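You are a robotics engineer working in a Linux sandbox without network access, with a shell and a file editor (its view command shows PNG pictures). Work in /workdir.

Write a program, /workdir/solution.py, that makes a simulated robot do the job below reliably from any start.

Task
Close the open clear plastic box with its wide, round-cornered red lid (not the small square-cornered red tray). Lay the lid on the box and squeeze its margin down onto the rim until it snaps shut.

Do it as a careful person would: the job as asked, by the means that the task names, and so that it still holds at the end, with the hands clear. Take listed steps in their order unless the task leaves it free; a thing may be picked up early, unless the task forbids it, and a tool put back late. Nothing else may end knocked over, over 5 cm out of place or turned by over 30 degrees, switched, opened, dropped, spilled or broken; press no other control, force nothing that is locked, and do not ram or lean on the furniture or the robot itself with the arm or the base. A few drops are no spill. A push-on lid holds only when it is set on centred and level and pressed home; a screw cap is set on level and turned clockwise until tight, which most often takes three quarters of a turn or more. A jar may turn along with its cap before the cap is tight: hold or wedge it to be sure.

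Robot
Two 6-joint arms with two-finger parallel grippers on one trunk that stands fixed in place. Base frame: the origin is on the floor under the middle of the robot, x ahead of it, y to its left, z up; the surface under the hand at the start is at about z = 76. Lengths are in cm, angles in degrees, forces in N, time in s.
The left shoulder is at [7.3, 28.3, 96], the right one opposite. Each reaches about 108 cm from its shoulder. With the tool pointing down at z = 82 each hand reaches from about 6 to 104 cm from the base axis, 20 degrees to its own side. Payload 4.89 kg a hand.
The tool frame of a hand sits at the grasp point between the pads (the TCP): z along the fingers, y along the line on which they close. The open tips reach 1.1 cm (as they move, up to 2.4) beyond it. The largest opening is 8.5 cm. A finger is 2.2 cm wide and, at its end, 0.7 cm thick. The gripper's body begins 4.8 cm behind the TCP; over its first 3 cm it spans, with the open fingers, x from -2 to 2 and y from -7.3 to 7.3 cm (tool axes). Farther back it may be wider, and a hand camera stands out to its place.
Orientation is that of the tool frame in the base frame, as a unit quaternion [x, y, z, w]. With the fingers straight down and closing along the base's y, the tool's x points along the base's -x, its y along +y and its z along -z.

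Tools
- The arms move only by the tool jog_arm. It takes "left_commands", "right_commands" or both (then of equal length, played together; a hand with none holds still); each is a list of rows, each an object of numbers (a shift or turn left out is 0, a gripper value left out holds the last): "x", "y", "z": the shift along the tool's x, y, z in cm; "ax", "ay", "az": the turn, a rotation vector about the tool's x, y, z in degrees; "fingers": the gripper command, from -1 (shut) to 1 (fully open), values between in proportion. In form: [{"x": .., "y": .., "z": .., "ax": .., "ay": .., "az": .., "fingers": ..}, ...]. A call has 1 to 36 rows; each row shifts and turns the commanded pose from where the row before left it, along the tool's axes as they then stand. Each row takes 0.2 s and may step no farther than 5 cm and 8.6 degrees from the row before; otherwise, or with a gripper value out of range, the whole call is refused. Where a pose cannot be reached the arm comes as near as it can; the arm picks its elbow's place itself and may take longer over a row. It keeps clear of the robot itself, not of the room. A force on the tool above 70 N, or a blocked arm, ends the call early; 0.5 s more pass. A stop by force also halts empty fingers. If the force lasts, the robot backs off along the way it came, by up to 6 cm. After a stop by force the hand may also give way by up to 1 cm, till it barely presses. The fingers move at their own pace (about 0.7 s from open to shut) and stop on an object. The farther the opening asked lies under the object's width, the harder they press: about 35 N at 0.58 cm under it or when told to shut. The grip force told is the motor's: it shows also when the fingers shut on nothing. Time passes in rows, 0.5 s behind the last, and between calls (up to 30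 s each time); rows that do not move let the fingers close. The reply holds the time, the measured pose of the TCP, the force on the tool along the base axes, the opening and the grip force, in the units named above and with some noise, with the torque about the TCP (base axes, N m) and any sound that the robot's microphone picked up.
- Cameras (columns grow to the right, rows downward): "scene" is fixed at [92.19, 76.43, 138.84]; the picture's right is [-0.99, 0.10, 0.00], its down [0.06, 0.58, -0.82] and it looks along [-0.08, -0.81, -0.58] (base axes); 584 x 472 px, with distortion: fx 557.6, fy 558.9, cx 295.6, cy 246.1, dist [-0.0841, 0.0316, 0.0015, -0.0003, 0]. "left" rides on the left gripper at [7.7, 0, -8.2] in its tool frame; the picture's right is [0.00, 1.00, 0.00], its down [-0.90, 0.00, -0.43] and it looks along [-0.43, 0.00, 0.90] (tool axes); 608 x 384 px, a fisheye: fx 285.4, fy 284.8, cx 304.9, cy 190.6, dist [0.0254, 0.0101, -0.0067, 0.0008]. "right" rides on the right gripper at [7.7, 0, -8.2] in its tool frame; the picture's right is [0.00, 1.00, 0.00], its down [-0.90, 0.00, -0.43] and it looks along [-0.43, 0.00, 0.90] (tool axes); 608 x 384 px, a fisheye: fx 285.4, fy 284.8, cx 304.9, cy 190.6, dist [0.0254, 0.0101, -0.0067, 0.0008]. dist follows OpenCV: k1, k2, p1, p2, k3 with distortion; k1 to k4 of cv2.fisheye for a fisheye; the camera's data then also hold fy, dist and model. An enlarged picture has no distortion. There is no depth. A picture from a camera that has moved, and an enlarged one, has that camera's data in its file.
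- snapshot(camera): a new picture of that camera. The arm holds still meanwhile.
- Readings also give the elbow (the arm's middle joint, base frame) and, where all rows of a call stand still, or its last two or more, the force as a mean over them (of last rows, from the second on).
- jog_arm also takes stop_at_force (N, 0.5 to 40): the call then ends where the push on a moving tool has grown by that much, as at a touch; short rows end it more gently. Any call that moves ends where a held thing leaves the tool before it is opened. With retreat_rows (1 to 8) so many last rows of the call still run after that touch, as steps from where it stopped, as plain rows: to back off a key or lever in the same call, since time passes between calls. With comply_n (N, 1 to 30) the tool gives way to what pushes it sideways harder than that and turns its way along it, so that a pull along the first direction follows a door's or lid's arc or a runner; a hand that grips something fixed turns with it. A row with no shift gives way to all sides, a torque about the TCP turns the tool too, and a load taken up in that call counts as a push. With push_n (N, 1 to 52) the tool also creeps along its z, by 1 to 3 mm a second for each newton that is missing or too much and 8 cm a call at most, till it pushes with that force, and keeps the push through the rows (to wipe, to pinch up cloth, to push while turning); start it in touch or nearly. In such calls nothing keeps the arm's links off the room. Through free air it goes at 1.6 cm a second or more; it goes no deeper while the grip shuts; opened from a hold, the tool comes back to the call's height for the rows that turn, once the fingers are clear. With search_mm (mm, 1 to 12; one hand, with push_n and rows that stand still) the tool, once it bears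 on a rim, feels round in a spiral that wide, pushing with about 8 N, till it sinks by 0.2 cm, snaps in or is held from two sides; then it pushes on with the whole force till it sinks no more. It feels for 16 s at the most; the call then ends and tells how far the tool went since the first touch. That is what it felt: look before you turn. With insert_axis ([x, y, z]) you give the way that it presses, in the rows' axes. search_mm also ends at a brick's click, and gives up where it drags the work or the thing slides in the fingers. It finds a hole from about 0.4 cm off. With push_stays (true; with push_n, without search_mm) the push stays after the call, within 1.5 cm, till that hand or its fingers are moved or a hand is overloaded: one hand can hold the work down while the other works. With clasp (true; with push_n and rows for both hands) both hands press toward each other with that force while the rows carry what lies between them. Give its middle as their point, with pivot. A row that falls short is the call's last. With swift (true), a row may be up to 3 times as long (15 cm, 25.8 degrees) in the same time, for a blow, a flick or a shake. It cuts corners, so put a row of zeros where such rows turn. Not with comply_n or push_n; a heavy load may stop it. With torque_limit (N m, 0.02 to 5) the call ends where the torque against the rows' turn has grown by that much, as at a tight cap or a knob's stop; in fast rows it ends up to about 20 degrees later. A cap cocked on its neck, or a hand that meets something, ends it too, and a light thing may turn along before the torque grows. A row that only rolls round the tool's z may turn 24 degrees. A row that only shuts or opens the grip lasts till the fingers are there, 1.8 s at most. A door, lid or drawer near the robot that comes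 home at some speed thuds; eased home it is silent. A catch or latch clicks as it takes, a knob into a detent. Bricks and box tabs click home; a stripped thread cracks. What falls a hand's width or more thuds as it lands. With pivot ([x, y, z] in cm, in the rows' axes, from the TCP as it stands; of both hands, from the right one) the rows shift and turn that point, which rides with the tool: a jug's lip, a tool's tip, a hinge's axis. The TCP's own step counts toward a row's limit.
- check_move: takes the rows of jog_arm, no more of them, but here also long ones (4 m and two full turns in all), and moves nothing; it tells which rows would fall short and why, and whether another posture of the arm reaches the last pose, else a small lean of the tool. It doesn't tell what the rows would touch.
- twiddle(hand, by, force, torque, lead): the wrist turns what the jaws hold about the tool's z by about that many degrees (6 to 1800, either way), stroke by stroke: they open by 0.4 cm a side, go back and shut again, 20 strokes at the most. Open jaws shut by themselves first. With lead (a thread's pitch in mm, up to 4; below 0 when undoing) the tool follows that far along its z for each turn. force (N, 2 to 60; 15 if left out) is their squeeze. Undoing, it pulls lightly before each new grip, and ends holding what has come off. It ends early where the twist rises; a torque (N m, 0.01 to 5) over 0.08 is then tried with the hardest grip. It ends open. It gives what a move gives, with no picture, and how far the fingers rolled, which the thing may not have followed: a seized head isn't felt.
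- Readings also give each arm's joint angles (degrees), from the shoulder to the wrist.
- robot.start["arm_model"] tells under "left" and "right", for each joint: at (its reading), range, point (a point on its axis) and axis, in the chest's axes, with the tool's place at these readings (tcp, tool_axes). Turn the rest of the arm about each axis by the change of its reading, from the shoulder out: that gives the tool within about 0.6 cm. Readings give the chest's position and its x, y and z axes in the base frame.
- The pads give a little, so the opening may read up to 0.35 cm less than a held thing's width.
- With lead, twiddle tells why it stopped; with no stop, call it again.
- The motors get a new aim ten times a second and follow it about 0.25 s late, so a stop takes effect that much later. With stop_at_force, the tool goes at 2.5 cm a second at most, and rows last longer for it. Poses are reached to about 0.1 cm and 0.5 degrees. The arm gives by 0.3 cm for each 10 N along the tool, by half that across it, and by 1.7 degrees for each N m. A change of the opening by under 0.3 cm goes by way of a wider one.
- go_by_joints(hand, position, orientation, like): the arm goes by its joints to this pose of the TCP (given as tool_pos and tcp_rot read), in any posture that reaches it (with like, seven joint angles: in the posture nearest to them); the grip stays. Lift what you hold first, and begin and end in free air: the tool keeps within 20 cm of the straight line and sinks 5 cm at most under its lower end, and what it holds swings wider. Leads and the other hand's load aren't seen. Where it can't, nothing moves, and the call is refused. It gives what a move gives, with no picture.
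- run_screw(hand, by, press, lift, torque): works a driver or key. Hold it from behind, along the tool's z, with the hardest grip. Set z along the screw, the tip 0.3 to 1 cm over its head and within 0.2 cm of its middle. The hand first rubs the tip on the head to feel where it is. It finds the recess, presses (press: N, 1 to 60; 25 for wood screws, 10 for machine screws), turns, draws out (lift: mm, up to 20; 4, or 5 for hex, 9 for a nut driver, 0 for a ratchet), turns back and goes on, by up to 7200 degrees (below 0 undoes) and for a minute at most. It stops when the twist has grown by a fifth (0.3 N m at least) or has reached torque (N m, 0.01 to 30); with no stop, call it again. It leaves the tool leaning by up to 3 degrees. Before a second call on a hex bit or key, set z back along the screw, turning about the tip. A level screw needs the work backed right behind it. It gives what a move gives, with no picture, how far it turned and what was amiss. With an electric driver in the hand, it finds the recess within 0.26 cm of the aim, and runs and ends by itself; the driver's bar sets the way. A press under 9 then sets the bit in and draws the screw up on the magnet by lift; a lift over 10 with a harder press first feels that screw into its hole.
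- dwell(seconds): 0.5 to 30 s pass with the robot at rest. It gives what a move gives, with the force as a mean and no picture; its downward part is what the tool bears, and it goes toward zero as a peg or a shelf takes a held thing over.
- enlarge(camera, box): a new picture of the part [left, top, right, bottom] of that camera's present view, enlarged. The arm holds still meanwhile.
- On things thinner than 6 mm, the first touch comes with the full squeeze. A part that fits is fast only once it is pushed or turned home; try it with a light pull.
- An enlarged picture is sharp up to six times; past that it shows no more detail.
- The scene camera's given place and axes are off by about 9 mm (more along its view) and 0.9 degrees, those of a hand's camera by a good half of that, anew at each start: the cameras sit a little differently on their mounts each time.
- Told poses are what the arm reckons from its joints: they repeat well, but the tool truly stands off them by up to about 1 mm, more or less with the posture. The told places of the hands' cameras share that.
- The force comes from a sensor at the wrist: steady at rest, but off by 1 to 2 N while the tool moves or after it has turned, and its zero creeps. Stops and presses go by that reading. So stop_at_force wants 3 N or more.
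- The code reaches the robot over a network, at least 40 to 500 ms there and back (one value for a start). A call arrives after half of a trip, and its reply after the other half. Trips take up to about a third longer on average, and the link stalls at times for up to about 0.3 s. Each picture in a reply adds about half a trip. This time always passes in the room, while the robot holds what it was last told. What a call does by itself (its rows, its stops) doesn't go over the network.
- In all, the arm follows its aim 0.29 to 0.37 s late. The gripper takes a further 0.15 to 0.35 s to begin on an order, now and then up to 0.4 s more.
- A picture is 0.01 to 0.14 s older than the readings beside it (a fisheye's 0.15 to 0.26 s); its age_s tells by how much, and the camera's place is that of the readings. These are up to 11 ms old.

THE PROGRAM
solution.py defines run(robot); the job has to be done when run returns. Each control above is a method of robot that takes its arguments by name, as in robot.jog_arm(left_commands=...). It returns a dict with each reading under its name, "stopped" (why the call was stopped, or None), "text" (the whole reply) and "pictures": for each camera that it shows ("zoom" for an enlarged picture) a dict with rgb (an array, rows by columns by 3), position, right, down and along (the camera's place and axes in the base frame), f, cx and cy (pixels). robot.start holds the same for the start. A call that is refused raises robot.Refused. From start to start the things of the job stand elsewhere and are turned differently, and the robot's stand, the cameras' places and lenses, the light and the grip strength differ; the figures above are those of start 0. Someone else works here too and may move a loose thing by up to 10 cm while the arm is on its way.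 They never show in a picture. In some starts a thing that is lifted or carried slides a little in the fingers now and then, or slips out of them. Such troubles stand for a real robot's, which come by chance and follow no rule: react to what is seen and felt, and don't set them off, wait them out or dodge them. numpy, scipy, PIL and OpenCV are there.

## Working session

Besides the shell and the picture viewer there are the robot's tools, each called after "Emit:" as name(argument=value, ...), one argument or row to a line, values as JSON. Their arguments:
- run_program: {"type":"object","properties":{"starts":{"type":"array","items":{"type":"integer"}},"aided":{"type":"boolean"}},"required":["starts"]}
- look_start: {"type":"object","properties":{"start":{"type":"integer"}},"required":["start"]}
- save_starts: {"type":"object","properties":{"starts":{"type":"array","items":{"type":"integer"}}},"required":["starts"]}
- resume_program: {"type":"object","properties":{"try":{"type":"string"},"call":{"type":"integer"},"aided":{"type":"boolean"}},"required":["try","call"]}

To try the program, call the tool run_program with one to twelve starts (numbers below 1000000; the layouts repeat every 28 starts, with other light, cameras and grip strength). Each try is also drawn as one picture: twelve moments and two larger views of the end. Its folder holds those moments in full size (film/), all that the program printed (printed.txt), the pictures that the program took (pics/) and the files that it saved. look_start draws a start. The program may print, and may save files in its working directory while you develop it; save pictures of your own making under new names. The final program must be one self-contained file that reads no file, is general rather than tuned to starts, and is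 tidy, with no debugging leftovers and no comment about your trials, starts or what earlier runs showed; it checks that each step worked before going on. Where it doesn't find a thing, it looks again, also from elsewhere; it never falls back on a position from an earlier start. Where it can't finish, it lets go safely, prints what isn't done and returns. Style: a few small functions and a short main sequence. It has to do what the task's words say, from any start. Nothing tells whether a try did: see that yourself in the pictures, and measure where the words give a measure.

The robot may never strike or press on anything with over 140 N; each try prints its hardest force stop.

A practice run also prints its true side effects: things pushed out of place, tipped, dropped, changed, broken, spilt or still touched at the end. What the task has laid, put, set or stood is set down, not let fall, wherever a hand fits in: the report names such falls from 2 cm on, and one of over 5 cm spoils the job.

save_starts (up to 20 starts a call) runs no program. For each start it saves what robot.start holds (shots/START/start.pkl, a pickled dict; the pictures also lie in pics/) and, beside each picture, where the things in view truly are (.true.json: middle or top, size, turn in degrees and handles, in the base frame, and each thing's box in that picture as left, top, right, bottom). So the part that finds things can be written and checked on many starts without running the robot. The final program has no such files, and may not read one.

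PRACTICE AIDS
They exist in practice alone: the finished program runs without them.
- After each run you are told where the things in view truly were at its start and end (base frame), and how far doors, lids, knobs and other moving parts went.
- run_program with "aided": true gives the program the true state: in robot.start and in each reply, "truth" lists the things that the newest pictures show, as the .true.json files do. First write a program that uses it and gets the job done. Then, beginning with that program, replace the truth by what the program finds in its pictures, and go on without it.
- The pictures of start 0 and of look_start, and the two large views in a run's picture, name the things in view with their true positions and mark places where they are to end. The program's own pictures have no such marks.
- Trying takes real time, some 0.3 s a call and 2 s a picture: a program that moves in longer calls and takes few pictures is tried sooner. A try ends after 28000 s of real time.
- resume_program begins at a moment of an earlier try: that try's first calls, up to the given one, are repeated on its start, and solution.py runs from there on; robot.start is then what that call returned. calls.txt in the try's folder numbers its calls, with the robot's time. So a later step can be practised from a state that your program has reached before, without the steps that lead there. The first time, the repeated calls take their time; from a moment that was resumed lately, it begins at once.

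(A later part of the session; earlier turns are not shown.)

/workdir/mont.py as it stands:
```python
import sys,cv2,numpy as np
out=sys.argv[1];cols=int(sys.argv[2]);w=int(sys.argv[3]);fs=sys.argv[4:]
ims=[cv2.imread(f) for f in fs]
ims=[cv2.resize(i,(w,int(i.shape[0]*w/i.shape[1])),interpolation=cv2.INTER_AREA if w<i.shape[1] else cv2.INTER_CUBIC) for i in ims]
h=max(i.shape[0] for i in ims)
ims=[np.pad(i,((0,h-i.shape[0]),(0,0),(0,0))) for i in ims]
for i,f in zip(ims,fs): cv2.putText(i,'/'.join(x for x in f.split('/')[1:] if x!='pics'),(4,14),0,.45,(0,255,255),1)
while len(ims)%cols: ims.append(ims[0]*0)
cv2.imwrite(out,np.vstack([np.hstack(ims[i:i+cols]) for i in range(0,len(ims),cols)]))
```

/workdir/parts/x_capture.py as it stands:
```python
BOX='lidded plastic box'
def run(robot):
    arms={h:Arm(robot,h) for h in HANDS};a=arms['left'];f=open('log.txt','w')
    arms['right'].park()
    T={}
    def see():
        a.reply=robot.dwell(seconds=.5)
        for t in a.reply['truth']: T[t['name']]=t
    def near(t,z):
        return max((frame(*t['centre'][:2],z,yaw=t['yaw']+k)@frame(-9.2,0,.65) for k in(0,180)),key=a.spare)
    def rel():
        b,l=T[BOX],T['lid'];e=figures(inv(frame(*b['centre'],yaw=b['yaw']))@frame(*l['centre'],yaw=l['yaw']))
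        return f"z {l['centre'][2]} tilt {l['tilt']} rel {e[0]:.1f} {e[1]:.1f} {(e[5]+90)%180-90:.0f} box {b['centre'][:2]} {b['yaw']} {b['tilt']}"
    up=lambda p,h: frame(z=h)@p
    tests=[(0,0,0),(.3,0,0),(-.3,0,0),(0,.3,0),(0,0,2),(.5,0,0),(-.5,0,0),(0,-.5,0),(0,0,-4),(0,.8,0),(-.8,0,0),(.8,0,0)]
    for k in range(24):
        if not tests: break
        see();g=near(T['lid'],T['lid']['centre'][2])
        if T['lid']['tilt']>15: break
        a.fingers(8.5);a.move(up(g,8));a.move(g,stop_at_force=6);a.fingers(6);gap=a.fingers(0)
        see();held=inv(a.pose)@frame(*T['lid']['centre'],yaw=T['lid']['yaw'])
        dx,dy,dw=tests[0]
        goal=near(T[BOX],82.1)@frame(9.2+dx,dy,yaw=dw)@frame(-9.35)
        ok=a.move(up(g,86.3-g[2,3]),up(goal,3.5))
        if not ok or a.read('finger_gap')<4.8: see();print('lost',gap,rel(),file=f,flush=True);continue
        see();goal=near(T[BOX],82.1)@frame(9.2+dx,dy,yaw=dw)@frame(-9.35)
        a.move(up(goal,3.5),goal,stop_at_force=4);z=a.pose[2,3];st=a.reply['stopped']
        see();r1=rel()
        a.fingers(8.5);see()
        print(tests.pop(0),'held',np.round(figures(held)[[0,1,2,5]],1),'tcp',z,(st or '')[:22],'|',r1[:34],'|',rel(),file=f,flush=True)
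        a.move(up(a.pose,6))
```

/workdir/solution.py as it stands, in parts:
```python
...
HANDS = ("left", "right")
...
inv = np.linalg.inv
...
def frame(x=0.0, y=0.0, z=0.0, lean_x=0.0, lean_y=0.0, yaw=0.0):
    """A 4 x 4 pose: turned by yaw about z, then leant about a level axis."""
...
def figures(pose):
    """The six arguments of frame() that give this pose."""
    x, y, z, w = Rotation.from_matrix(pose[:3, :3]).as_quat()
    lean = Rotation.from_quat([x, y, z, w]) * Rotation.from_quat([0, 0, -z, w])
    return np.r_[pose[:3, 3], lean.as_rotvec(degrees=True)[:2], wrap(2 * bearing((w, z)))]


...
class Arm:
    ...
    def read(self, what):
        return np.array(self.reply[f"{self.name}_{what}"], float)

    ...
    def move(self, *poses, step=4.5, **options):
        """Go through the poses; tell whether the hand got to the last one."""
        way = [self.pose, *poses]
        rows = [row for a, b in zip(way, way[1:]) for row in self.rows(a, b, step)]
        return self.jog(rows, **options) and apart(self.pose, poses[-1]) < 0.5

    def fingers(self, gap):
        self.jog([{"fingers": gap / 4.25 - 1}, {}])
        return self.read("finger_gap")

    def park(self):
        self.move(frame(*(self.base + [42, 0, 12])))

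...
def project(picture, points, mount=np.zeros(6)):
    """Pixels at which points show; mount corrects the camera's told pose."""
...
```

Emit:
run_program(
  starts=[2,4],
  aided=true,
)

```text
start 2: the program crashed; ended at 3 s after 2 calls; force stops 0; side effects: none; picture: runs/024_start2/film.png
truly, at the start (base frame, cm): lidded plastic box middle [95.8, 31.2, 79.0], turned 42.0 degrees; brass hex nut middle [69.3, -29.7, 78.5], turned -133.0 degrees; M8 thread gauge middle [69.3, -29.7, 77.7], turned -133.0 degrees; M6 thread gauge middle [63.6, -35.3, 77.7], turned -136.0 degrees; flat digital scale tare button middle [79.1, -21.8, 77.9], slid to -0.0 (shut 0.0, open 0.2); lid middle [81.3, -0.7, 77.8], turned -135.0 degrees; thin hex bolt middle [56.1, -42.9, 77.8], turned -135.0 degrees
truly, at the end (base frame, cm): lidded plastic box middle [95.8, 31.2, 79.0], turned 42.0 degrees; thick hex bolt middle [51.4, -47.6, 78.2], turned -135.0 degrees; thin hex bolt middle [56.1, -42.9, 77.8], turned -135.0 degrees; beech bolt stand middle [53.7, -45.2, 77.2], turned -135.0 degrees; marker pen middle [62.2, -48.1, 76.9], turned -127.0 degrees; M6 thread gauge middle [63.6, -35.3, 77.7], turned -136.0 degrees; brass hex nut middle [69.3, -29.7, 78.5], turned -133.0 degrees; M8 thread gauge middle [69.3, -29.7, 77.7], turned -133.0 degrees; white lens cloth middle [68.0, -64.9, 76.1], its own corners [[64.2, -57.4, 76.1], [64.3, -57.6, 76.2], [76.0, -66.8, 76.2], [75.9, -66.6, 76.1]], 54% lying open; bench sponge middle [80.6, -41.0, 77.6]
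truly, parts that move: flat digital scale tare button slides from 0 (shut) to 2 (open) mm: -0 at the start, -0 to -0 on the way, -0 at the end
Traceback (most recent call last):
  File "solution.py", line 259, in run
    see();g=near(T['lid'],T['lid']['centre'][2])
                 ~^^^^^^^
KeyError: 'lid'

start 4: the program crashed; ended at 3 s after 2 calls; force stops 0; side effects: none; picture: runs/024_start4/film.png
truly, at the start (base frame, cm): lidded plastic box middle [87.9, 15.6, 79.0], turned -168.0 degrees; brass hex nut middle [69.3, -36.8, 78.5], turned -133.0 degrees; M8 thread gauge middle [69.3, -36.8, 77.7], turned -133.0 degrees; flat digital scale tare button middle [79.1, -28.9, 77.9], slid to -0.0 (shut 0.0, open 0.2); M6 thread gauge middle [63.6, -42.4, 77.7], turned -136.0 degrees; flat digital scale middle [89.1, -31.1, 76.9], turned -135.0 degrees; bench sponge middle [80.6, -48.1, 77.6]; thin hex bolt middle [56.1, -50.0, 77.8], turned -135.0 degrees; lid middle [81.3, -7.8, 77.8], turned -135.0 degrees; marker pen middle [62.2, -55.2, 76.9], turned -127.0 degrees; beech bolt stand middle [53.7, -52.3, 77.2], turned -135.0 degrees; thick hex bolt middle [51.4, -54.7, 78.2], turned -135.0 degrees; glass cleaner bottle middle [89.1, -58.0, 87.2], turned -120.0 degrees
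truly, at the end (base frame, cm): lidded plastic box middle [87.9, 15.6, 79.0], turned -168.0 degrees; thin hex bolt middle [56.1, -50.0, 77.8], turned -135.0 degrees; thick hex bolt middle [51.4, -54.7, 78.2], turned -135.0 degrees; beech bolt stand middle [53.7, -52.3, 77.2], turned -135.0 degrees; M6 thread gauge middle [63.6, -42.4, 77.7], turned -136.0 degrees; brass hex nut middle [69.3, -36.8, 78.5], turned -133.0 degrees; marker pen middle [62.2, -55.2, 76.9], turned -127.0 degrees; M8 thread gauge middle [69.3, -36.8, 77.7], turned -133.0 degrees; bench sponge middle [80.6, -48.1, 77.6]
truly, parts that move: flat digital scale tare button slides from 0 (shut) to 2 (open) mm: -0 at the start, -0 to -0 on the way, -0 at the end
Traceback (most recent call last):
  File "solution.py", line 259, in run
    see();g=near(T['lid'],T['lid']['centre'][2])
                 ~^^^^^^^
KeyError: 'lid'
```

```bash
cd /workdir && tail -n 30 runs/024*/log.txt
```

```text
==> runs/024_start2/log.txt <==

==> runs/024_start4/log.txt <==
```

```bash
cd /workdir && sed -i "s/^    T={}/    T={t['name']:t for t in robot.start['truth']}/" parts/x_capture.py && cat parts/[a-w]_*.py parts/x_capture.py > solution.py
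```

```text
(no output)
```

Emit:
run_program(
  starts=[2,4],
  aided=true,
)

```text
start 2: the program ran to its end; ended at 274 s after 178 calls; force stops 0; side effects: none; picture: runs/025_start2/film.png
truly, at the start (base frame, cm): lidded plastic box middle [95.8, 31.2, 79.0], turned 42.0 degrees; brass hex nut middle [69.3, -29.7, 78.5], turned -133.0 degrees; M8 thread gauge middle [69.3, -29.7, 77.7], turned -133.0 degrees; M6 thread gauge middle [63.6, -35.3, 77.7], turned -136.0 degrees; flat digital scale tare button middle [79.1, -21.8, 77.9], slid to -0.0 (shut 0.0, open 0.2); lid middle [81.3, -0.7, 77.8], turned -135.0 degrees; thin hex bolt middle [56.1, -42.9, 77.8], turned -135.0 degrees
truly, at the end (base frame, cm): lidded plastic box middle [96.2, 31.5, 79.0], turned 41.0 degrees; lid middle [97.0, 32.2, 82.8], turned -139.0 degrees; thick hex bolt middle [51.4, -47.6, 78.2], turned -135.0 degrees; thin hex bolt middle [56.1, -42.9, 77.8], turned -135.0 degrees; beech bolt stand middle [53.7, -45.2, 77.2], turned -135.0 degrees; red reject tray middle [111.9, 6.7, 77.4], turned -135.0 degrees; green pass tray middle [117.3, 12.1, 77.4], turned -135.0 degrees; marker pen middle [62.2, -48.1, 76.9], turned -127.0 degrees; M6 thread gauge middle [63.6, -35.3, 77.7], turned -136.0 degrees; brass hex nut middle [69.3, -29.7, 78.5], turned -133.0 degrees; M8 thread gauge middle [69.3, -29.7, 77.7], turned -133.0 degrees; small orange block middle [115.5, -4.9, 83.3], turned -107.0 degrees; white lens cloth middle [68.0, -64.9, 76.1], its own corners [[64.2, -57.4, 76.1], [64.3, -57.6, 76.2], [76.0, -66.8, 76.2], [75.9, -66.6, 76.1]], 54% lying open; bench sponge middle [80.6, -41.0, 77.6]
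truly, parts that move: flat digital scale tare button slides from 0 (shut) to 2 (open) mm: -0 at the start, -0 to -0 on the way, -0 at the end; glass cleaner bottle trigger turns from 0 (shut) to 20 (open) degrees: -0 at the start, -0 to -0 on the way, -0 at the end; top tool pedestal drawer slides from 0 (shut) to 455 (open) mm: 0 at the start, 0 to 0 on the way, 0 at the end

start 4: the program ran to its end; ended at 262 s after 169 calls; force stops 0; side effects: none; picture: runs/025_start4/film.png
truly, at the start (base frame, cm): lidded plastic box middle [87.9, 15.6, 79.0], turned -168.0 degrees; brass hex nut middle [69.3, -36.8, 78.5], turned -133.0 degrees; M8 thread gauge middle [69.3, -36.8, 77.7], turned -133.0 degrees; flat digital scale tare button middle [79.1, -28.9, 77.9], slid to -0.0 (shut 0.0, open 0.2); M6 thread gauge middle [63.6, -42.4, 77.7], turned -136.0 degrees; flat digital scale middle [89.1, -31.1, 76.9], turned -135.0 degrees; bench sponge middle [80.6, -48.1, 77.6]; thin hex bolt middle [56.1, -50.0, 77.8], turned -135.0 degrees; lid middle [81.3, -7.8, 77.8], turned -135.0 degrees; marker pen middle [62.2, -55.2, 76.9], turned -127.0 degrees; beech bolt stand middle [53.7, -52.3, 77.2], turned -135.0 degrees; thick hex bolt middle [51.4, -54.7, 78.2], turned -135.0 degrees; glass cleaner bottle middle [89.1, -58.0, 87.2], turned -120.0 degrees
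truly, at the end (base frame, cm): lidded plastic box middle [88.6, 15.7, 79.0], turned -170.0 degrees; lid middle [89.4, 15.9, 82.8], turned -170.0 degrees; thin hex bolt middle [56.1, -50.0, 77.8], turned -135.0 degrees; thick hex bolt middle [51.4, -54.7, 78.2], turned -135.0 degrees; beech bolt stand middle [53.7, -52.3, 77.2], turned -135.0 degrees; M6 thread gauge middle [63.6, -42.4, 77.7], turned -136.0 degrees; brass hex nut middle [69.3, -36.8, 78.5], turned -133.0 degrees; marker pen middle [62.2, -55.2, 76.9], turned -127.0 degrees; M8 thread gauge middle [69.3, -36.8, 77.7], turned -133.0 degrees; red reject tray middle [111.9, -0.4, 77.4], turned -135.0 degrees; green pass tray middle [117.3, 5.0, 77.4], turned -135.0 degrees; bench sponge middle [80.6, -48.1, 77.6]
truly, parts that move: flat digital scale tare button slides from 0 (shut) to 2 (open) mm: -0 at the start, -0 to -0 on the way, -0 at the end; top tool pedestal drawer slides from 0 (shut) to 455 (open) mm: 0 at the start, 0 to 0 on the way, 0 at the end
```

```bash
cd /workdir && tail -n 30 runs/025*/log.txt
```

```text
==> runs/025_start2/log.txt <==
lost 4.99 z 77.8 tilt 0 rel -31.5 -14.2 4 box [95.8, 31.2] 42.0 0
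(0, 0, 0) held [  9.2  -0.   -0.7 179.8] tcp 82.9  | z 83.1 tilt 6 rel -0.3 -0.0 0 box  | z 82.9 tilt 7 rel -0.4 0.1 0 box [95.8, 31.2] 42.0 0
(0.3, 0, 0) held [ 9.200e+00  1.000e-01 -6.000e-01 -1.797e+02] tcp 85.62 stopped in row 2 (left | z 85.0 tilt 8 rel 0.1 0.0 0 box [9 | z 82.9 tilt 7 rel 0.4 0.0 0 box [95.8, 31.2] 42.0 0
(-0.3, 0, 0) held [ 9.200e+00  1.000e-01 -6.000e-01 -1.798e+02] tcp 83.17 stopped in row 2 (left | z 83.8 tilt 1 rel -0.6 -0.0 0 box  | z 82.8 tilt 7 rel -0.5 0.0 1 box [95.8, 31.2] 42.0 0
(0, 0.3, 0) held [   9.2   -0.    -0.7 -179.9] tcp 85.58 stopped in row 2 (left | z 84.9 tilt 7 rel -0.2 0.2 0 box [ | z 82.6 tilt 10 rel -0.1 0.5 0 box [95.9, 31.3] 42.0 0
(0, 0, 2) held [   9.2    0.2   -0.6 -179.7] tcp 84.07 stopped in row 2 (left | z 84.1 tilt 6 rel -0.3 -0.0 1 box  | z 82.5 tilt 4 rel -0.1 -0.1 0 box [95.9, 31.3] 42.0 0
(0.5, 0, 0) held [ 9.100e+00 -1.000e-01 -6.000e-01  1.799e+02] tcp 85.15 stopped in row 2 (left | z 84.5 tilt 4 rel 0.3 0.0 0 box [9 | z 82.8 tilt 7 rel 0.5 -0.0 0 box [95.9, 31.3] 42.0 0
(-0.5, 0, 0) held [   9.2    0.    -0.7 -179.9] tcp 82.86  | z 83.6 tilt 2 rel -0.9 -0.1 0 box  | z 82.8 tilt 7 rel -1.0 -0.1 0 box [95.9, 31.3] 42.0 0
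(0, -0.5, 0) held [  9.1  -0.   -0.8 179.9] tcp 84.71 stopped in row 2 (left | z 83.9 tilt 7 rel -0.3 -0.7 0 box  | z 83.2 tilt 14 rel -0.4 -1.0 -2 box [96.0, 31.4] 42.0 0
(0, 0, -4) held [   9.2    0.    -0.7 -179.9] tcp 85.12 stopped in row 2 (left | z 84.8 tilt 15 rel -0.3 -0.1 -4 bo | z 82.6 tilt 10 rel -0.0 0.7 -1 box [96.2, 31.5] 42.0 0
(0, 0.8, 0) held [ 9.200e+00 -1.000e-01 -7.000e-01  1.787e+02] tcp 83.23 stopped in row 2 (left | z 82.6 tilt 10 rel -0.1 0.6 -1 box | z 82.5 tilt 10 rel -0.0 0.6 -1 box [96.1, 31.5] 42.0 0
(-0.8, 0, 0) held [  9.3   0.   -0.5 179.6] tcp 83.19 stopped in row 2 (left | z 84.1 tilt 11 rel -1.3 -0.2 -2 bo | z 82.8 tilt 8 rel -1.1 0.0 -2 box [96.2, 31.4] 42.0 0
(0.8, 0, 0) held [   9.2    0.    -0.7 -179.9] tcp 85.71 stopped in row 2 (left | z 85.0 tilt 8 rel 0.6 -0.0 0 box [ | z 82.8 tilt 8 rel 1.1 0.0 0 box [96.2, 31.5] 41.0 0

==> runs/025_start4/log.txt <==
(0, 0, 0) held [   9.2   -0.    -0.6 -179.9] tcp 82.83  | z 83.1 tilt 5 rel 0.3 -0.1 0 box [ | z 82.9 tilt 7 rel 0.3 0.0 0 box [87.9, 15.6] -168.0 0
(0.3, 0, 0) held [ 9.300e+00  1.000e-01 -6.000e-01 -1.796e+02] tcp 85.64 stopped in row 2 (left | z 84.6 tilt 5 rel -0.3 -0.1 0 box  | z 83.0 tilt 10 rel -0.6 -0.3 0 box [87.9, 15.6] -168.0 0
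(-0.3, 0, 0) held [ 9.200e+00  1.000e-01 -4.000e-01  1.799e+02] tcp 82.85  | z 83.7 tilt 4 rel 0.5 0.4 -3 box [ | z 82.8 tilt 7 rel 0.6 -0.0 -1 box [88.0, 15.7] -169.0 0
(0, 0.3, 0) held [ 9.200e+00 -1.000e-01 -6.000e-01  1.788e+02] tcp 85.47 stopped in row 2 (left | z 84.9 tilt 7 rel 0.2 -0.2 -1 box  | z 82.8 tilt 11 rel 0.2 -0.7 1 box [88.1, 15.8] -169.0 0
(0, 0, 2) held [ 9.300e+00  1.000e-01 -7.000e-01  1.799e+02] tcp 84.47 stopped in row 2 (left | z 84.4 tilt 10 rel 0.2 0.1 1 box [ | z 82.5 tilt 7 rel -0.1 0.2 1 box [88.2, 15.8] -169.0 0
(0.5, 0, 0) held [ 9.200e+00 -1.000e-01 -6.000e-01 -1.799e+02] tcp 84.53 stopped in row 2 (left | z 83.9 tilt 4 rel -0.3 0.2 0 box [ | z 82.7 tilt 7 rel -0.2 0.2 0 box [88.2, 15.8] -169.0 0
(-0.5, 0, 0) held [ 9.200e+00 -1.000e-01 -7.000e-01 -1.799e+02] tcp 82.92  | z 83.4 tilt 5 rel 0.7 -0.4 3 box [ | z 83.0 tilt 10 rel 0.8 -0.7 4 box [88.2, 15.8] -169.0 0
(0, -0.5, 0) held [  9.2   0.   -0.7 179.9] tcp 85.82 stopped in row 2 (left | z 85.3 tilt 10 rel 0.2 0.3 0 box [ | z 82.5 tilt 10 rel 0.0 0.7 0 box [88.3, 15.7] -169.0 0
(0, 0, -4) held [ 9.2e+00 -1.0e-01 -6.0e-01  1.8e+02] tcp 83.72 stopped in row 2 (left | z 84.1 tilt 5 rel 0.3 -0.3 -3 box  | z 82.6 tilt 10 rel 0.1 -0.6 -2 box [88.3, 15.7] -168.0 0
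(0, 0.8, 0) held [ 9.300e+00  1.000e-01 -7.000e-01 -1.799e+02] tcp 83.45 stopped in row 2 (left | z 82.6 tilt 7 rel 0.0 -0.8 0 box [ | z 82.5 tilt 10 rel 0.0 -0.9 0 box [88.3, 15.7] -168.0 0
(-0.8, 0, 0) held [ 9.200e+00  1.000e-01 -7.000e-01 -1.798e+02] tcp 83.25 stopped in row 2 (left | z 84.4 tilt 14 rel 1.4 0.3 -2 box  | z 82.8 tilt 8 rel 1.2 0.1 0 box [88.5, 15.7] -170.0 0
(0.8, 0, 0) held [   9.2    0.    -0.7 -180. ] tcp 85.71 stopped in row 2 (left | z 85.0 tilt 7 rel -0.6 0.0 0 box [ | z 82.8 tilt 7 rel -0.8 -0.1 0 box [88.6, 15.7] -170.0 0
```

```bash
cd /workdir
python3 - <<'E'
s=open('/workdir/parts/x_capture.py').read()
s=s.replace("def run(robot):",'''def seating(goal,side):
    def at(x,y,z,pitch=0,roll=0):
        return goal@frame(x,side*y,z,-side*roll,-pitch)
    return [at(-1,0,3.2,7),at(-1,0,1.1,7),at(.5,0,1.1,7),at(.5,0,1.1),at(.5,.8,1.1),at(.5,.8,.6,0,6),at(.5,-.5,.6,0,6),at(.5,-.5,0)]
def run(robot):''')
s=s.replace("frame(-9.35)","frame(-9.2)")
s=s.replace("a.move(up(goal,3.5),goal,stop_at_force=4)","a.move(*seating(goal,1 if k%2 else -1),step=.6)")
s=s.replace("np.round(figures(held)[[0,1,2,5]],1)","np.round(figures(held)[[0,1,2]],1).tolist()")
s=s.replace("(0,.8,0),(-.8,0,0),(.8,0,0)","(.3,.3,2),(-.3,-.3,-2),(-.3,.3,1)").replace("r1[:34]","r1[:14]")
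open('/workdir/parts/x_capture.py','w').write(s)
E
cat parts/[a-w]_*.py parts/x_capture.py > solution.py
```

```text
(no output)
```

Emit:
run_program(
  starts=[2,4],
  aided=true,
)

```text
start 2: the program ran to its end; ended at 304 s after 178 calls; force stops 0; side effects: lot box was pushed out of place; picture: runs/026_start2/film.png
truly, at the start (base frame, cm): lidded plastic box middle [95.8, 31.2, 79.0], turned 42.0 degrees; brass hex nut middle [69.3, -29.7, 78.5], turned -133.0 degrees; M8 thread gauge middle [69.3, -29.7, 77.7], turned -133.0 degrees; M6 thread gauge middle [63.6, -35.3, 77.7], turned -136.0 degrees; flat digital scale tare button middle [79.1, -21.8, 77.9], slid to -0.0 (shut 0.0, open 0.2); lid middle [81.3, -0.7, 77.8], turned -135.0 degrees; thin hex bolt middle [56.1, -42.9, 77.8], turned -135.0 degrees
truly, at the end (base frame, cm): lidded plastic box middle [101.6, 36.2, 79.0], turned 44.0 degrees; lid middle [101.4, 36.2, 82.5], turned -136.0 degrees; thick hex bolt middle [51.4, -47.6, 78.2], turned -135.0 degrees; green pass tray middle [117.3, 12.1, 77.4], turned -135.0 degrees; red reject tray middle [111.9, 6.7, 77.4], turned -135.0 degrees; beech bolt stand middle [53.7, -45.2, 77.2], turned -135.0 degrees; marker pen middle [62.2, -48.1, 76.9], turned -127.0 degrees; M6 thread gauge middle [63.6, -35.3, 77.7], turned -136.0 degrees; brass hex nut middle [69.3, -29.7, 78.5], turned -133.0 degrees; blue goods tray middle [131.5, 34.0, 77.1], turned -135.0 degrees; M8 thread gauge middle [69.3, -29.7, 77.7], turned -133.0 degrees; small orange block middle [115.5, -4.9, 83.3], turned -107.0 degrees; grey console cable middle [134.4, 23.4, 76.5]; white lens cloth middle [68.0, -64.9, 76.1], its own corners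 [[64.2, -57.4, 76.1], [64.3, -57.6, 76.2], [76.0, -66.8, 76.2], [75.9, -66.6, 76.1]], 54% lying open; bench sponge middle [80.6, -41.0, 77.6]
truly, parts that move: flat digital scale tare button slides from 0 (shut) to 2 (open) mm: -0 at the start, -0 to -0 on the way, -0 at the end; glass cleaner bottle trigger turns from 0 (shut) to 20 (open) degrees: -0 at the start, -0 to -0 on the way, -0 at the end; top tool pedestal drawer slides from 0 (shut) to 455 (open) mm: 0 at the start, 0 to 0 on the way, 0 at the end

start 4: the program ran to its end; ended at 328 s after 187 calls; force stops 0; side effects: lot box was pushed out of place; picture: runs/026_start4/film.png
truly, at the start (base frame, cm): lidded plastic box middle [87.9, 15.6, 79.0], turned -168.0 degrees; brass hex nut middle [69.3, -36.8, 78.5], turned -133.0 degrees; M8 thread gauge middle [69.3, -36.8, 77.7], turned -133.0 degrees; flat digital scale tare button middle [79.1, -28.9, 77.9], slid to -0.0 (shut 0.0, open 0.2); M6 thread gauge middle [63.6, -42.4, 77.7], turned -136.0 degrees; flat digital scale middle [89.1, -31.1, 76.9], turned -135.0 degrees; bench sponge middle [80.6, -48.1, 77.6]; thin hex bolt middle [56.1, -50.0, 77.8], turned -135.0 degrees; lid middle [81.3, -7.8, 77.8], turned -135.0 degrees; marker pen middle [62.2, -55.2, 76.9], turned -127.0 degrees; beech bolt stand middle [53.7, -52.3, 77.2], turned -135.0 degrees; thick hex bolt middle [51.4, -54.7, 78.2], turned -135.0 degrees; glass cleaner bottle middle [89.1, -58.0, 87.2], turned -120.0 degrees
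truly, at the end (base frame, cm): lidded plastic box middle [104.8, 21.1, 79.0], turned -171.0 degrees; lid middle [104.2, 21.0, 82.8], turned -170.0 degrees; red reject tray middle [111.9, -0.4, 77.4], turned -135.0 degrees; green pass tray middle [117.3, 5.0, 77.4], turned -135.0 degrees; thick hex bolt middle [51.4, -54.7, 78.2], turned -135.0 degrees; beech bolt stand middle [53.7, -52.3, 77.2], turned -135.0 degrees; M6 thread gauge middle [63.6, -42.4, 77.7], turned -136.0 degrees; brass hex nut middle [69.3, -36.8, 78.5], turned -133.0 degrees; marker pen middle [62.2, -55.2, 76.9], turned -127.0 degrees; M8 thread gauge middle [69.3, -36.8, 77.7], turned -133.0 degrees; blue goods tray middle [131.5, 26.9, 77.1], turned -135.0 degrees; grey console cable middle [134.4, 16.3, 76.5]; long hex bolt middle [131.9, 2.5, 82.5], turned -39.0 degrees; short hex bolt middle [129.8, -2.3, 82.6], turned 58.0 degrees; short hex bolt middle [131.4, -1.1, 82.6], turned 59.0 degrees; long hex bolt middle [135.8, 28.3, 76.9], turned -35.0 degrees
truly, parts that move: flat digital scale tare button slides from 0 (shut) to 2 (open) mm: -0 at the start, -0 to -0 on the way, -0 at the end; top tool pedestal drawer slides from 0 (shut) to 455 (open) mm: 0 at the start, 0 to 0 on the way, 0 at the end
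```

```bash
cd /workdir && tail -n 30 runs/026*/log.txt
```

```text
==> runs/026_start2/log.txt <==
lost 4.99 z 77.8 tilt 0 rel -18.9 -8.0 1 box [95.8, 31.2] 42.0 0
(0, 0, 0) held [9.2, 0.1, -0.7] tcp 83.26  | z 83.0 tilt 3  | z 82.8 tilt 4 rel -0.1 0.2 3 box [96.6, 31.0] 41.0 0
(0.3, 0, 0) held [9.1, -0.0, -0.8] tcp 82.97  | z 82.5 tilt 5  | z 82.1 tilt 0 rel 0.0 0.0 0 box [97.0, 31.8] 41.0 0
(-0.3, 0, 0) held [9.2, -0.1, -0.7] tcp 82.8  | z 82.1 tilt 0  | z 82.1 tilt 0 rel 0.1 0.1 0 box [97.5, 31.6] 41.0 0
(0, 0.3, 0) held [9.2, 0.1, -0.8] tcp 83.62  | z 82.9 tilt 1  | z 82.9 tilt 0 rel -0.1 -0.1 1 box [97.4, 32.8] 40.0 0
(0, 0, 2) held [9.3, -0.0, -0.7] tcp 82.8  | z 82.1 tilt 0  | z 82.1 tilt 0 rel 0.0 -0.0 0 box [98.3, 32.8] 42.0 0
(0.5, 0, 0) held [9.3, -0.1, -0.8] tcp 83.66  | z 82.9 tilt 0  | z 82.1 tilt 0 rel 0.0 0.0 0 box [99.0, 33.8] 41.0 0
(-0.5, 0, 0) held [9.2, 0.1, -0.7] tcp 82.74  | z 82.1 tilt 0  | z 82.1 tilt 0 rel 0.0 0.0 0 box [99.3, 33.4] 42.0 0
(0, -0.5, 0) held [9.2, -0.0, -0.8] tcp 83.61  | z 82.9 tilt 1  | z 82.6 tilt 9 rel -0.0 -0.4 1 box [99.7, 34.0] 41.0 0
(0, 0, -4) held [9.4, -0.1, -0.6] tcp 83.31  | z 83.6 tilt 6  | z 82.9 tilt 7 rel -0.4 -0.0 -1 box [100.5, 34.5] 43.0 0
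(0.3, 0.3, 2) held [9.3, -0.1, -0.7] tcp 83.62  | z 82.6 tilt 6  | z 82.5 tilt 4 rel -0.1 0.0 0 box [101.0, 35.8] 45.0 0
(-0.3, -0.3, -2) held [9.2, 0.0, -0.6] tcp 83.09  | z 82.8 tilt 7  | z 82.5 tilt 4 rel -0.1 -0.0 0 box [101.9, 35.4] 43.0 0
(-0.3, 0.3, 1) held [9.2, -0.0, -0.7] tcp 83.15  | z 82.5 tilt 5  | z 82.5 tilt 4 rel -0.1 0.1 0 box [101.6, 36.2] 44.0 0

==> runs/026_start4/log.txt <==
lost 5.02 z 77.8 tilt 0 rel 14.2 13.4 9 box [96.4, 19.6] -168.0 0
lost 5.02 z 77.8 tilt 0 rel 12.1 11.8 2 box [96.4, 19.6] -168.0 0
(0, 0, 0) held [9.2, -0.0, -0.7] tcp 83.49  | z 82.7 tilt 1  | z 82.5 tilt 4 rel -0.1 0.0 0 box [96.8, 20.1] -168.0 0
(0.3, 0, 0) held [9.2, 0.0, -0.6] tcp 82.66  | z 82.2 tilt 2  | z 82.1 tilt 0 rel 0.0 0.0 0 box [97.7, 19.8] -168.0 0
(-0.3, 0, 0) held [9.2, 0.0, -0.6] tcp 82.8  | z 82.1 tilt 0  | z 82.1 tilt 0 rel -0.0 0.0 0 box [97.9, 20.3] -168.0 0
(0, 0.3, 0) held [9.2, -0.0, -0.6] tcp 82.73  | z 82.1 tilt 0  | z 82.1 tilt 0 rel 0.1 -0.0 0 box [98.5, 20.2] -168.0 0
(0, 0, 2) held [9.3, -0.0, -0.7] tcp 83.56  | z 82.9 tilt 1  | z 82.1 tilt 0 rel -0.0 -0.0 0 box [99.0, 20.8] -167.0 0
(0.5, 0, 0) held [9.2, 0.0, -0.7] tcp 82.89  | z 82.1 tilt 0  | z 82.1 tilt 0 rel 0.0 0.0 0 box [100.1, 20.6] -167.0 0
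(-0.5, 0, 0) held [9.2, 0.0, -0.7] tcp 83.59  | z 82.8 tilt 0  | z 82.1 tilt 0 rel -0.0 0.0 1 box [100.2, 21.0] -168.0 0
(0, -0.5, 0) held [9.1, 0.1, -0.7] tcp 82.82  | z 82.1 tilt 0  | z 82.1 tilt 0 rel -0.0 -0.0 0 box [100.7, 20.2] -167.0 0
(0, 0, -4) held [9.3, -0.0, -0.8] tcp 82.87  | z 82.9 tilt 7  | z 82.9 tilt 7 rel 0.5 0.0 -1 box [101.6, 20.9] -170.0 0
(0.3, 0.3, 2) held [9.1, -0.1, -0.7] tcp 83.59  | z 82.9 tilt 8  | z 82.9 tilt 7 rel 0.5 0.0 2 box [103.0, 20.9] -170.0 0
(-0.3, -0.3, -2) held [9.1, -0.0, -0.7] tcp 83.63  | z 83.0 tilt 9  | z 82.8 tilt 7 rel 0.6 0.1 -2 box [103.7, 21.2] -170.0 0
(-0.3, 0.3, 1) held [9.3, 0.1, -0.7] tcp 83.47  | z 82.9 tilt 8  | z 82.8 tilt 7 rel 0.6 0.0 1 box [104.8, 21.1] -171.0 0
```

```bash
cd /workdir && python3 - <<'E'
s=open('/workdir/parts/x_capture.py').read()
s=s.replace("        a.move(*seating(goal,1 if k%2 else -1),step=.6);","""        for i,w in enumerate(seating(goal,1 if k%2 else -1)):
            a.move(w,step=.6)
            for t in a.reply['truth']: T[t['name']]=t
            if i: print('   ',i,np.round(figures(inv(goal)@a.pose),1).tolist(),np.round(a.read('force')@goal[:3,:3]).tolist(),rel(),file=f,flush=True)
            if i>=4:
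                u,v=project(robot.start['pictures']['scene'],np.array(T[BOX]['centre'])+[0,0,2]);robot.enlarge(camera='scene',box=[int(x) for x in(u-75,v-50,u+75,v+50)])
        """)
s=s.replace("    for k in range(24):","    tests=tests[:4]\n    for k in range(24):")
open('/workdir/parts/x_capture2.py','w').write(s)
E
cat parts/[a-w]_*.py parts/x_capture2.py > solution.py
```

```text
(no output)
```

Emit:
run_program(
  starts=[2],
  aided=true,
)

```text
start 2: the program ran to its end; ended at 157 s after 119 calls; force stops 0; side effects: none; picture: runs/027_start2/film.png
truly, at the start (base frame, cm): lidded plastic box middle [95.8, 31.2, 79.0], turned 42.0 degrees; brass hex nut middle [69.3, -29.7, 78.5], turned -133.0 degrees; M8 thread gauge middle [69.3, -29.7, 77.7], turned -133.0 degrees; M6 thread gauge middle [63.6, -35.3, 77.7], turned -136.0 degrees; flat digital scale tare button middle [79.1, -21.8, 77.9], slid to -0.0 (shut 0.0, open 0.2); lid middle [81.3, -0.7, 77.8], turned -135.0 degrees; thin hex bolt middle [56.1, -42.9, 77.8], turned -135.0 degrees
truly, at the end (base frame, cm): lidded plastic box middle [98.2, 33.7, 79.0], turned 44.0 degrees; lid middle [98.1, 33.6, 82.5], turned -136.0 degrees; thick hex bolt middle [51.4, -47.6, 78.2], turned -135.0 degrees; red reject tray middle [111.9, 6.7, 77.4], turned -135.0 degrees; beech bolt stand middle [53.7, -45.2, 77.2], turned -135.0 degrees; green pass tray middle [117.3, 12.1, 77.4], turned -135.0 degrees; marker pen middle [62.2, -48.1, 76.9], turned -127.0 degrees; M6 thread gauge middle [63.6, -35.3, 77.7], turned -136.0 degrees; brass hex nut middle [69.3, -29.7, 78.5], turned -133.0 degrees; M8 thread gauge middle [69.3, -29.7, 77.7], turned -133.0 degrees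; small orange block middle [115.5, -4.9, 83.3], turned -107.0 degrees; blue goods tray middle [131.5, 34.0, 77.1], turned -135.0 degrees; white lens cloth middle [68.0, -64.9, 76.1], its own corners [[64.2, -57.4, 76.1], [64.3, -57.6, 76.2], [76.0, -66.8, 76.2], [75.9, -66.6, 76.1]], 54% lying open; bench sponge middle [80.6, -41.0, 77.6]; grey console cable middle [134.4, 23.4, 76.5]
truly, parts that move: flat digital scale tare button slides from 0 (shut) to 2 (open) mm: -0 at the start, -0 to -0 on the way, -0 at the end; glass cleaner bottle trigger turns from 0 (shut) to 20 (open) degrees: -0 at the start, -0 to -0 on the way, -0 at the end; top tool pedestal drawer slides from 0 (shut) to 455 (open) mm: 0 at the start, 0 to 0 on the way, 0 at the end
```

```bash
cd /workdir && cat runs/027*/log.txt; python3 mont.py my/m.png 4 450 $(ls runs/027*/pics/*zoom.png | head -8)
```

```text
lost 4.99 z 77.8 tilt 0 rel -31.8 -14.0 3 box [95.8, 31.2] 42.0 0
lost 4.99 z 77.8 tilt 0 rel -24.5 -11.4 -4 box [95.8, 31.2] 42.0 0
    1 [-1.0, 0.0, 1.0, -0.1, -7.2, -0.1] [-1.0, -0.0, 0.0] z 84.3 tilt 7 rel -1.0 0.1 1 box [95.8, 31.2] 42.0 0
    2 [0.5, -0.1, 1.1, 0.3, -6.8, -0.1] [-0.0, -0.0, -0.0] z 84.3 tilt 7 rel -0.1 -0.0 0 box [96.3, 31.7] 43.0 0
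    3 [0.5, 0.0, 1.2, -0.1, 0.1, -0.1] [-0.0, 1.0, -1.0] z 83.3 tilt 0 rel -0.1 0.1 0 box [96.2, 31.6] 43.0 0
    4 [0.6, -0.8, 1.0, 0.0, 0.1, -0.1] [-0.0, 0.0, -1.0] z 83.1 tilt 1 rel -0.0 -0.8 0 box [96.2, 31.6] 43.0 0
    5 [0.5, -0.8, 0.6, 6.0, -0.6, 0.4] [1.0, 1.0, -0.0] z 82.9 tilt 6 rel -0.0 -0.6 0 box [96.2, 31.6] 43.0 0
    6 [0.4, 0.5, 0.6, 5.9, 0.2, -0.1] [-0.0, -1.0, 0.0] z 82.9 tilt 6 rel -0.1 -0.1 -1 box [95.7, 32.1] 44.0 0
    7 [0.5, 0.5, 0.1, 0.2, -0.1, -0.1] [1.0, 1.0, 1.0] z 82.6 tilt 3 rel -0.1 -0.0 0 box [95.8, 32.0] 43.0 0
(0, 0, 0) held [9.2, 0.1, -0.7] tcp 82.81  | z 82.6 tilt 3  | z 82.5 tilt 4 rel -0.1 -0.0 0 box [95.8, 32.0] 43.0 0
    1 [-1.0, 0.0, 1.0, 0.1, -6.9, 0.0] [-0.0, -0.0, 0.0] z 84.2 tilt 11 rel -0.6 -0.0 0 box [95.8, 32.0] 43.0 0
    2 [0.5, 0.1, 1.1, 0.1, -6.9, 0.0] [-1.0, 0.0, -1.0] z 84.2 tilt 11 rel -0.3 -0.0 0 box [96.6, 32.9] 43.0 0
    3 [0.5, -0.1, 1.2, -0.1, -0.5, -0.1] [-1.0, 0.0, 0.0] z 83.3 tilt 5 rel -0.3 -0.2 0 box [96.7, 32.9] 43.0 0
    4 [0.5, 0.8, 1.1, -0.0, 0.3, -0.1] [-1.0, 0.0, 0.0] z 83.2 tilt 5 rel -0.4 -0.0 1 box [96.2, 33.4] 42.0 0
    5 [0.5, 0.8, 0.6, -5.9, -0.3, -0.2] [-1.0, 0.0, 1.0] z 83.0 tilt 8 rel -0.4 0.1 0 box [96.3, 33.3] 43.0 0
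    6 [0.4, -0.5, 0.6, -6.0, 0.3, 0.1] [-1.0, 1.0, 1.0] z 83.1 tilt 8 rel -0.4 0.1 1 box [97.0, 32.4] 43.0 0
    7 [0.5, -0.6, 0.3, -0.4, 0.0, 0.1] [-2.0, 2.0, 7.0] z 82.9 tilt 8 rel -0.4 -0.0 0 box [97.1, 32.4] 43.0 0
(0.3, 0, 0) held [9.3, -0.0, -0.7] tcp 83.05  | z 82.9 tilt 8  | z 82.9 tilt 7 rel -0.4 -0.0 0 box [97.1, 32.4] 43.0 0
    1 [-1.0, 0.0, 1.1, 0.3, -7.1, 0.0] [0.0, 0.0, 1.0] z 84.3 tilt 15 rel -1.1 0.0 0 box [97.1, 32.4] 43.0 0
    2 [0.5, 0.1, 1.1, -0.1, -7.4, 0.2] [0.0, 0.0, 0.0] z 84.3 tilt 15 rel -0.4 -0.0 0 box [97.6, 33.0] 43.0 0
    3 [0.5, -0.1, 1.1, -0.2, 0.4, 0.1] [1.0, 0.0, 0.0] z 83.0 tilt 7 rel -0.4 -0.1 -1 box [97.6, 32.9] 44.0 0
    4 [0.5, -0.7, 1.1, 0.1, -0.0, 0.1] [0.0, 1.0, 1.0] z 83.1 tilt 8 rel -0.4 -0.1 -2 box [98.0, 32.5] 45.0 0
    5 [0.5, -0.9, 1.0, 5.8, -0.0, 0.1] [-0.0, 1.0, 5.0] z 83.1 tilt 10 rel -0.5 -0.2 -3 box [98.1, 32.6] 45.0 0
    6 [0.5, 0.3, 0.9, 5.5, -0.4, -0.1] [-1.0, -4.0, 12.0] z 83.1 tilt 10 rel -0.5 -0.2 -2 box [97.3, 33.4] 44.0 1
    7 [0.5, 0.5, 0.7, 0.3, -0.7, 0.1] [-2.0, -2.0, 23.0] z 83.1 tilt 10 rel -0.5 -0.1 -1 box [97.3, 33.4] 44.0 1
(-0.3, 0, 0) held [9.3, 0.0, -0.7] tcp 83.46  | z 83.1 tilt 10 | z 82.8 tilt 7 rel -0.6 -0.0 -1 box [97.4, 33.5] 44.0 0
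    1 [-1.0, 0.0, 1.1, 0.3, -6.8, 0.0] [1.0, -1.0, -1.0] z 84.3 tilt 14 rel -1.0 0.4 0 box [97.4, 33.5] 44.0 0
    2 [0.5, 0.0, 1.1, -0.1, -7.0, -0.0] [-1.0, -1.0, -0.0] z 83.7 tilt 10 rel -0.1 -0.0 0 box [97.8, 34.3] 44.0 0
    3 [0.5, -0.0, 1.1, -0.2, -0.2, -0.1] [1.0, -1.0, 1.0] z 82.6 tilt 3 rel -0.1 0.1 0 box [97.7, 34.1] 44.0 0
    4 [0.5, 0.8, 1.1, -0.0, -0.1, -0.1] [0.0, -0.0, 0.0] z 82.6 tilt 3 rel -0.1 0.1 0 box [97.1, 34.7] 44.0 0
    5 [0.6, 0.8, 1.0, -5.3, 0.0, 0.5] [-0.0, 1.0, 7.0] z 82.7 tilt 7 rel -0.1 0.0 0 box [97.1, 34.8] 45.0 0
    6 [0.6, -0.4, 0.9, -6.0, -0.2, 0.1] [-0.0, 4.0, 13.0] z 82.9 tilt 8 rel -0.1 0.1 1 box [98.1, 33.8] 44.0 1
    7 [0.4, -0.7, 0.7, -1.0, -0.2, 0.0] [-2.0, 3.0, 24.0] z 82.7 tilt 7 rel -0.3 -0.0 0 box [98.1, 33.7] 44.0 3
(0, 0.3, 0) held [9.2, 0.0, -0.7] tcp 83.4  | z 82.8 tilt 7  | z 82.5 tilt 4 rel -0.1 -0.0 0 box [98.2, 33.7] 44.0 0
```

View /workdir/my/m.png

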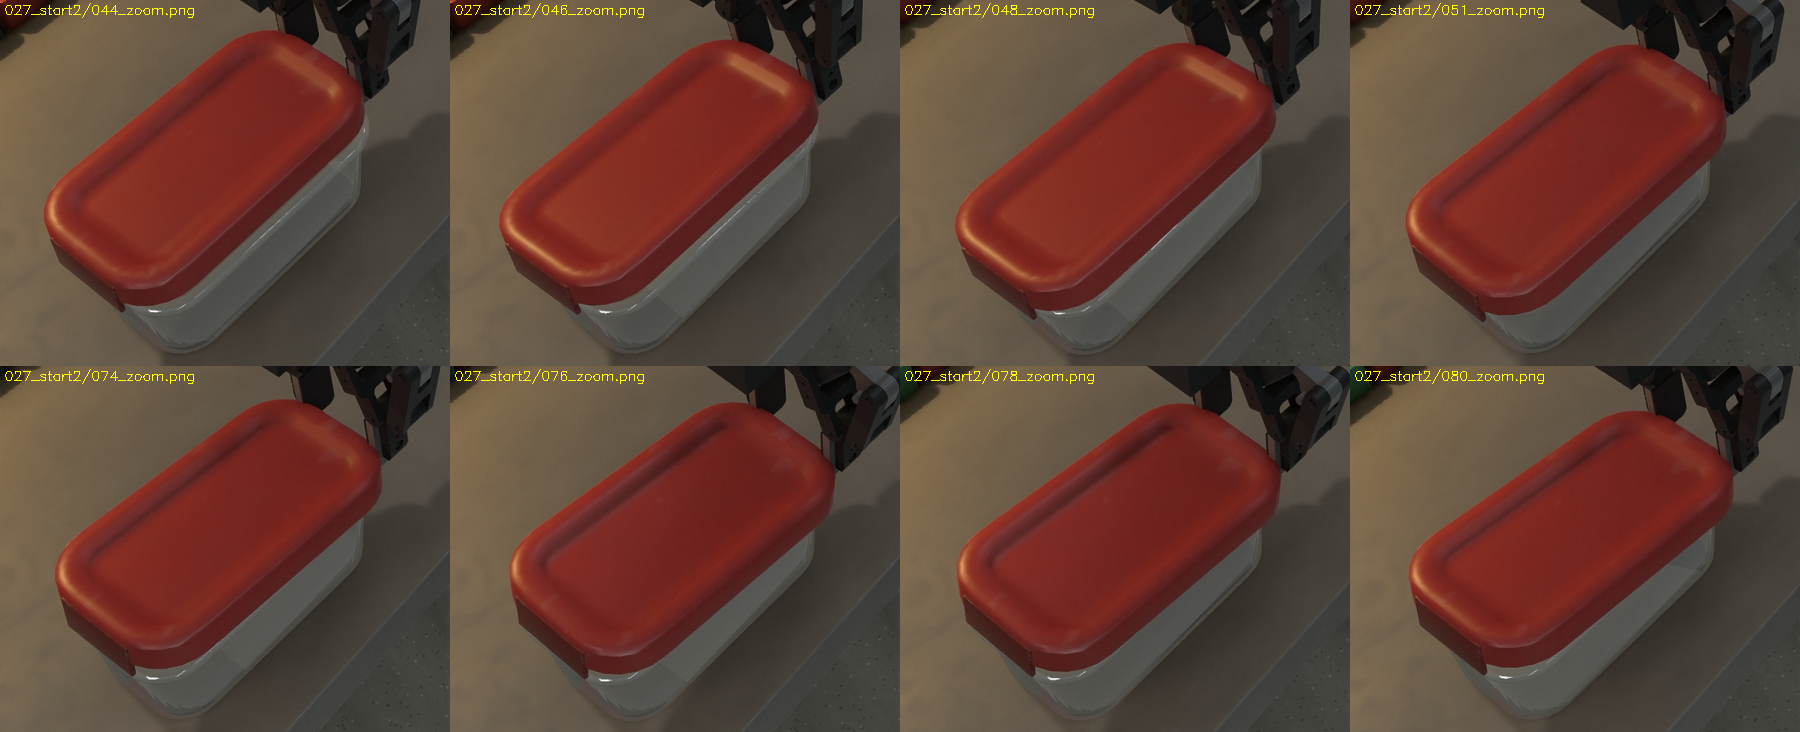

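```bash
cd /workdir && cat > parts/x_capture.py <<'E'
BOX='lidded plastic box'
def seating(goal,side):
    corner=frame(-8.1,side*4.4,0)
    def at(x,y,z,pitch,roll):
        return goal@corner@frame(x,side*y,z,-side*roll,-pitch)@inv(corner)@frame(-9.2,0,.65)
    return [at(-1,.8,2.5,10,8),at(-1,.8,.25,10,8),at(-.6,-.3,.25,10,8),at(.4,-.45,.25,10,8),at(.6,-.55,.25,10,0),at(.9,-.55,.25,0,0)]
def run(robot):
    arms={h:Arm(robot,h) for h in HANDS};a=arms['left'];f=open('log.txt','w')
    arms['right'].park()
    T={t['name']:t for t in robot.start['truth']}
    def see():
        for t in a.reply['truth']: T[t['name']]=t
    def near(t,z):
        return max((frame(*t['centre'][:2],z,yaw=t['yaw']+k)@frame(-9.2,0,.65) for k in(0,180)),key=a.spare)
    def rel():
        b,l=T[BOX],T['lid'];e=figures(inv(near(b,0)@frame(9.2))@frame(*l['centre'],yaw=l['yaw']))
        return f"z {l['centre'][2]} tilt {l['tilt']} rel {e[0]:.1f} {e[1]:.1f} {(e[5]+90)%180-90:.0f} box {b['centre'][:2]} {b['yaw']} {b['tilt']}"
    up=lambda p,h: frame(z=h)@p
    tests=[(0,0,0),(.3,0,0),(-.3,0,0),(0,.3,0),(0,.3,0),(0,0,2),(0,0,2),(-.3,.3,-2),(-.3,.3,-2),(-.5,0,0)]
    home=near(T['lid'],78.3)
    for k in range(24):
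        if not tests: break
        see();g=near(T['lid'],T['lid']['centre'][2]);askew=T['lid']['tilt']>1
        if T['lid']['tilt']>15: break
        a.fingers(8.5);a.move(up(g,8));a.move(g,stop_at_force=6);a.fingers(6);gap=a.fingers(0)
        if askew:
            a.move(up(g,4),up(home,8),up(home,1));a.fingers(8.5);a.move(up(a.pose,8));continue
        dx,dy,dw=tests[0];side=1 if len(tests)%2 else -1
        way=lambda:seating(near(T[BOX],82.1)@frame(9.2+dx,dy,-.65,yaw=dw),side)
        ok=a.move(up(g,86.3-g[2,3]),up(way()[0],1))
        if not ok or a.read('finger_gap')<4.8: a.fingers(8.5);see();print('lost',gap,rel(),file=f,flush=True);continue
        see();held=figures(inv(a.pose)@frame(*T['lid']['centre']))[:3]
        a.move(*way(),step=.4)
        see();r1=rel();F=np.round(a.read('force')).tolist()
        a.fingers(8.5);see()
        print(tests.pop(0),side,'held',np.round(held,1).tolist(),F,'|',r1[:14],'|',rel(),file=f,flush=True)
        a.move(up(a.pose,6))
E
cat parts/[a-w]_*.py parts/x_capture.py > solution.py
```

```text
(no output)
```

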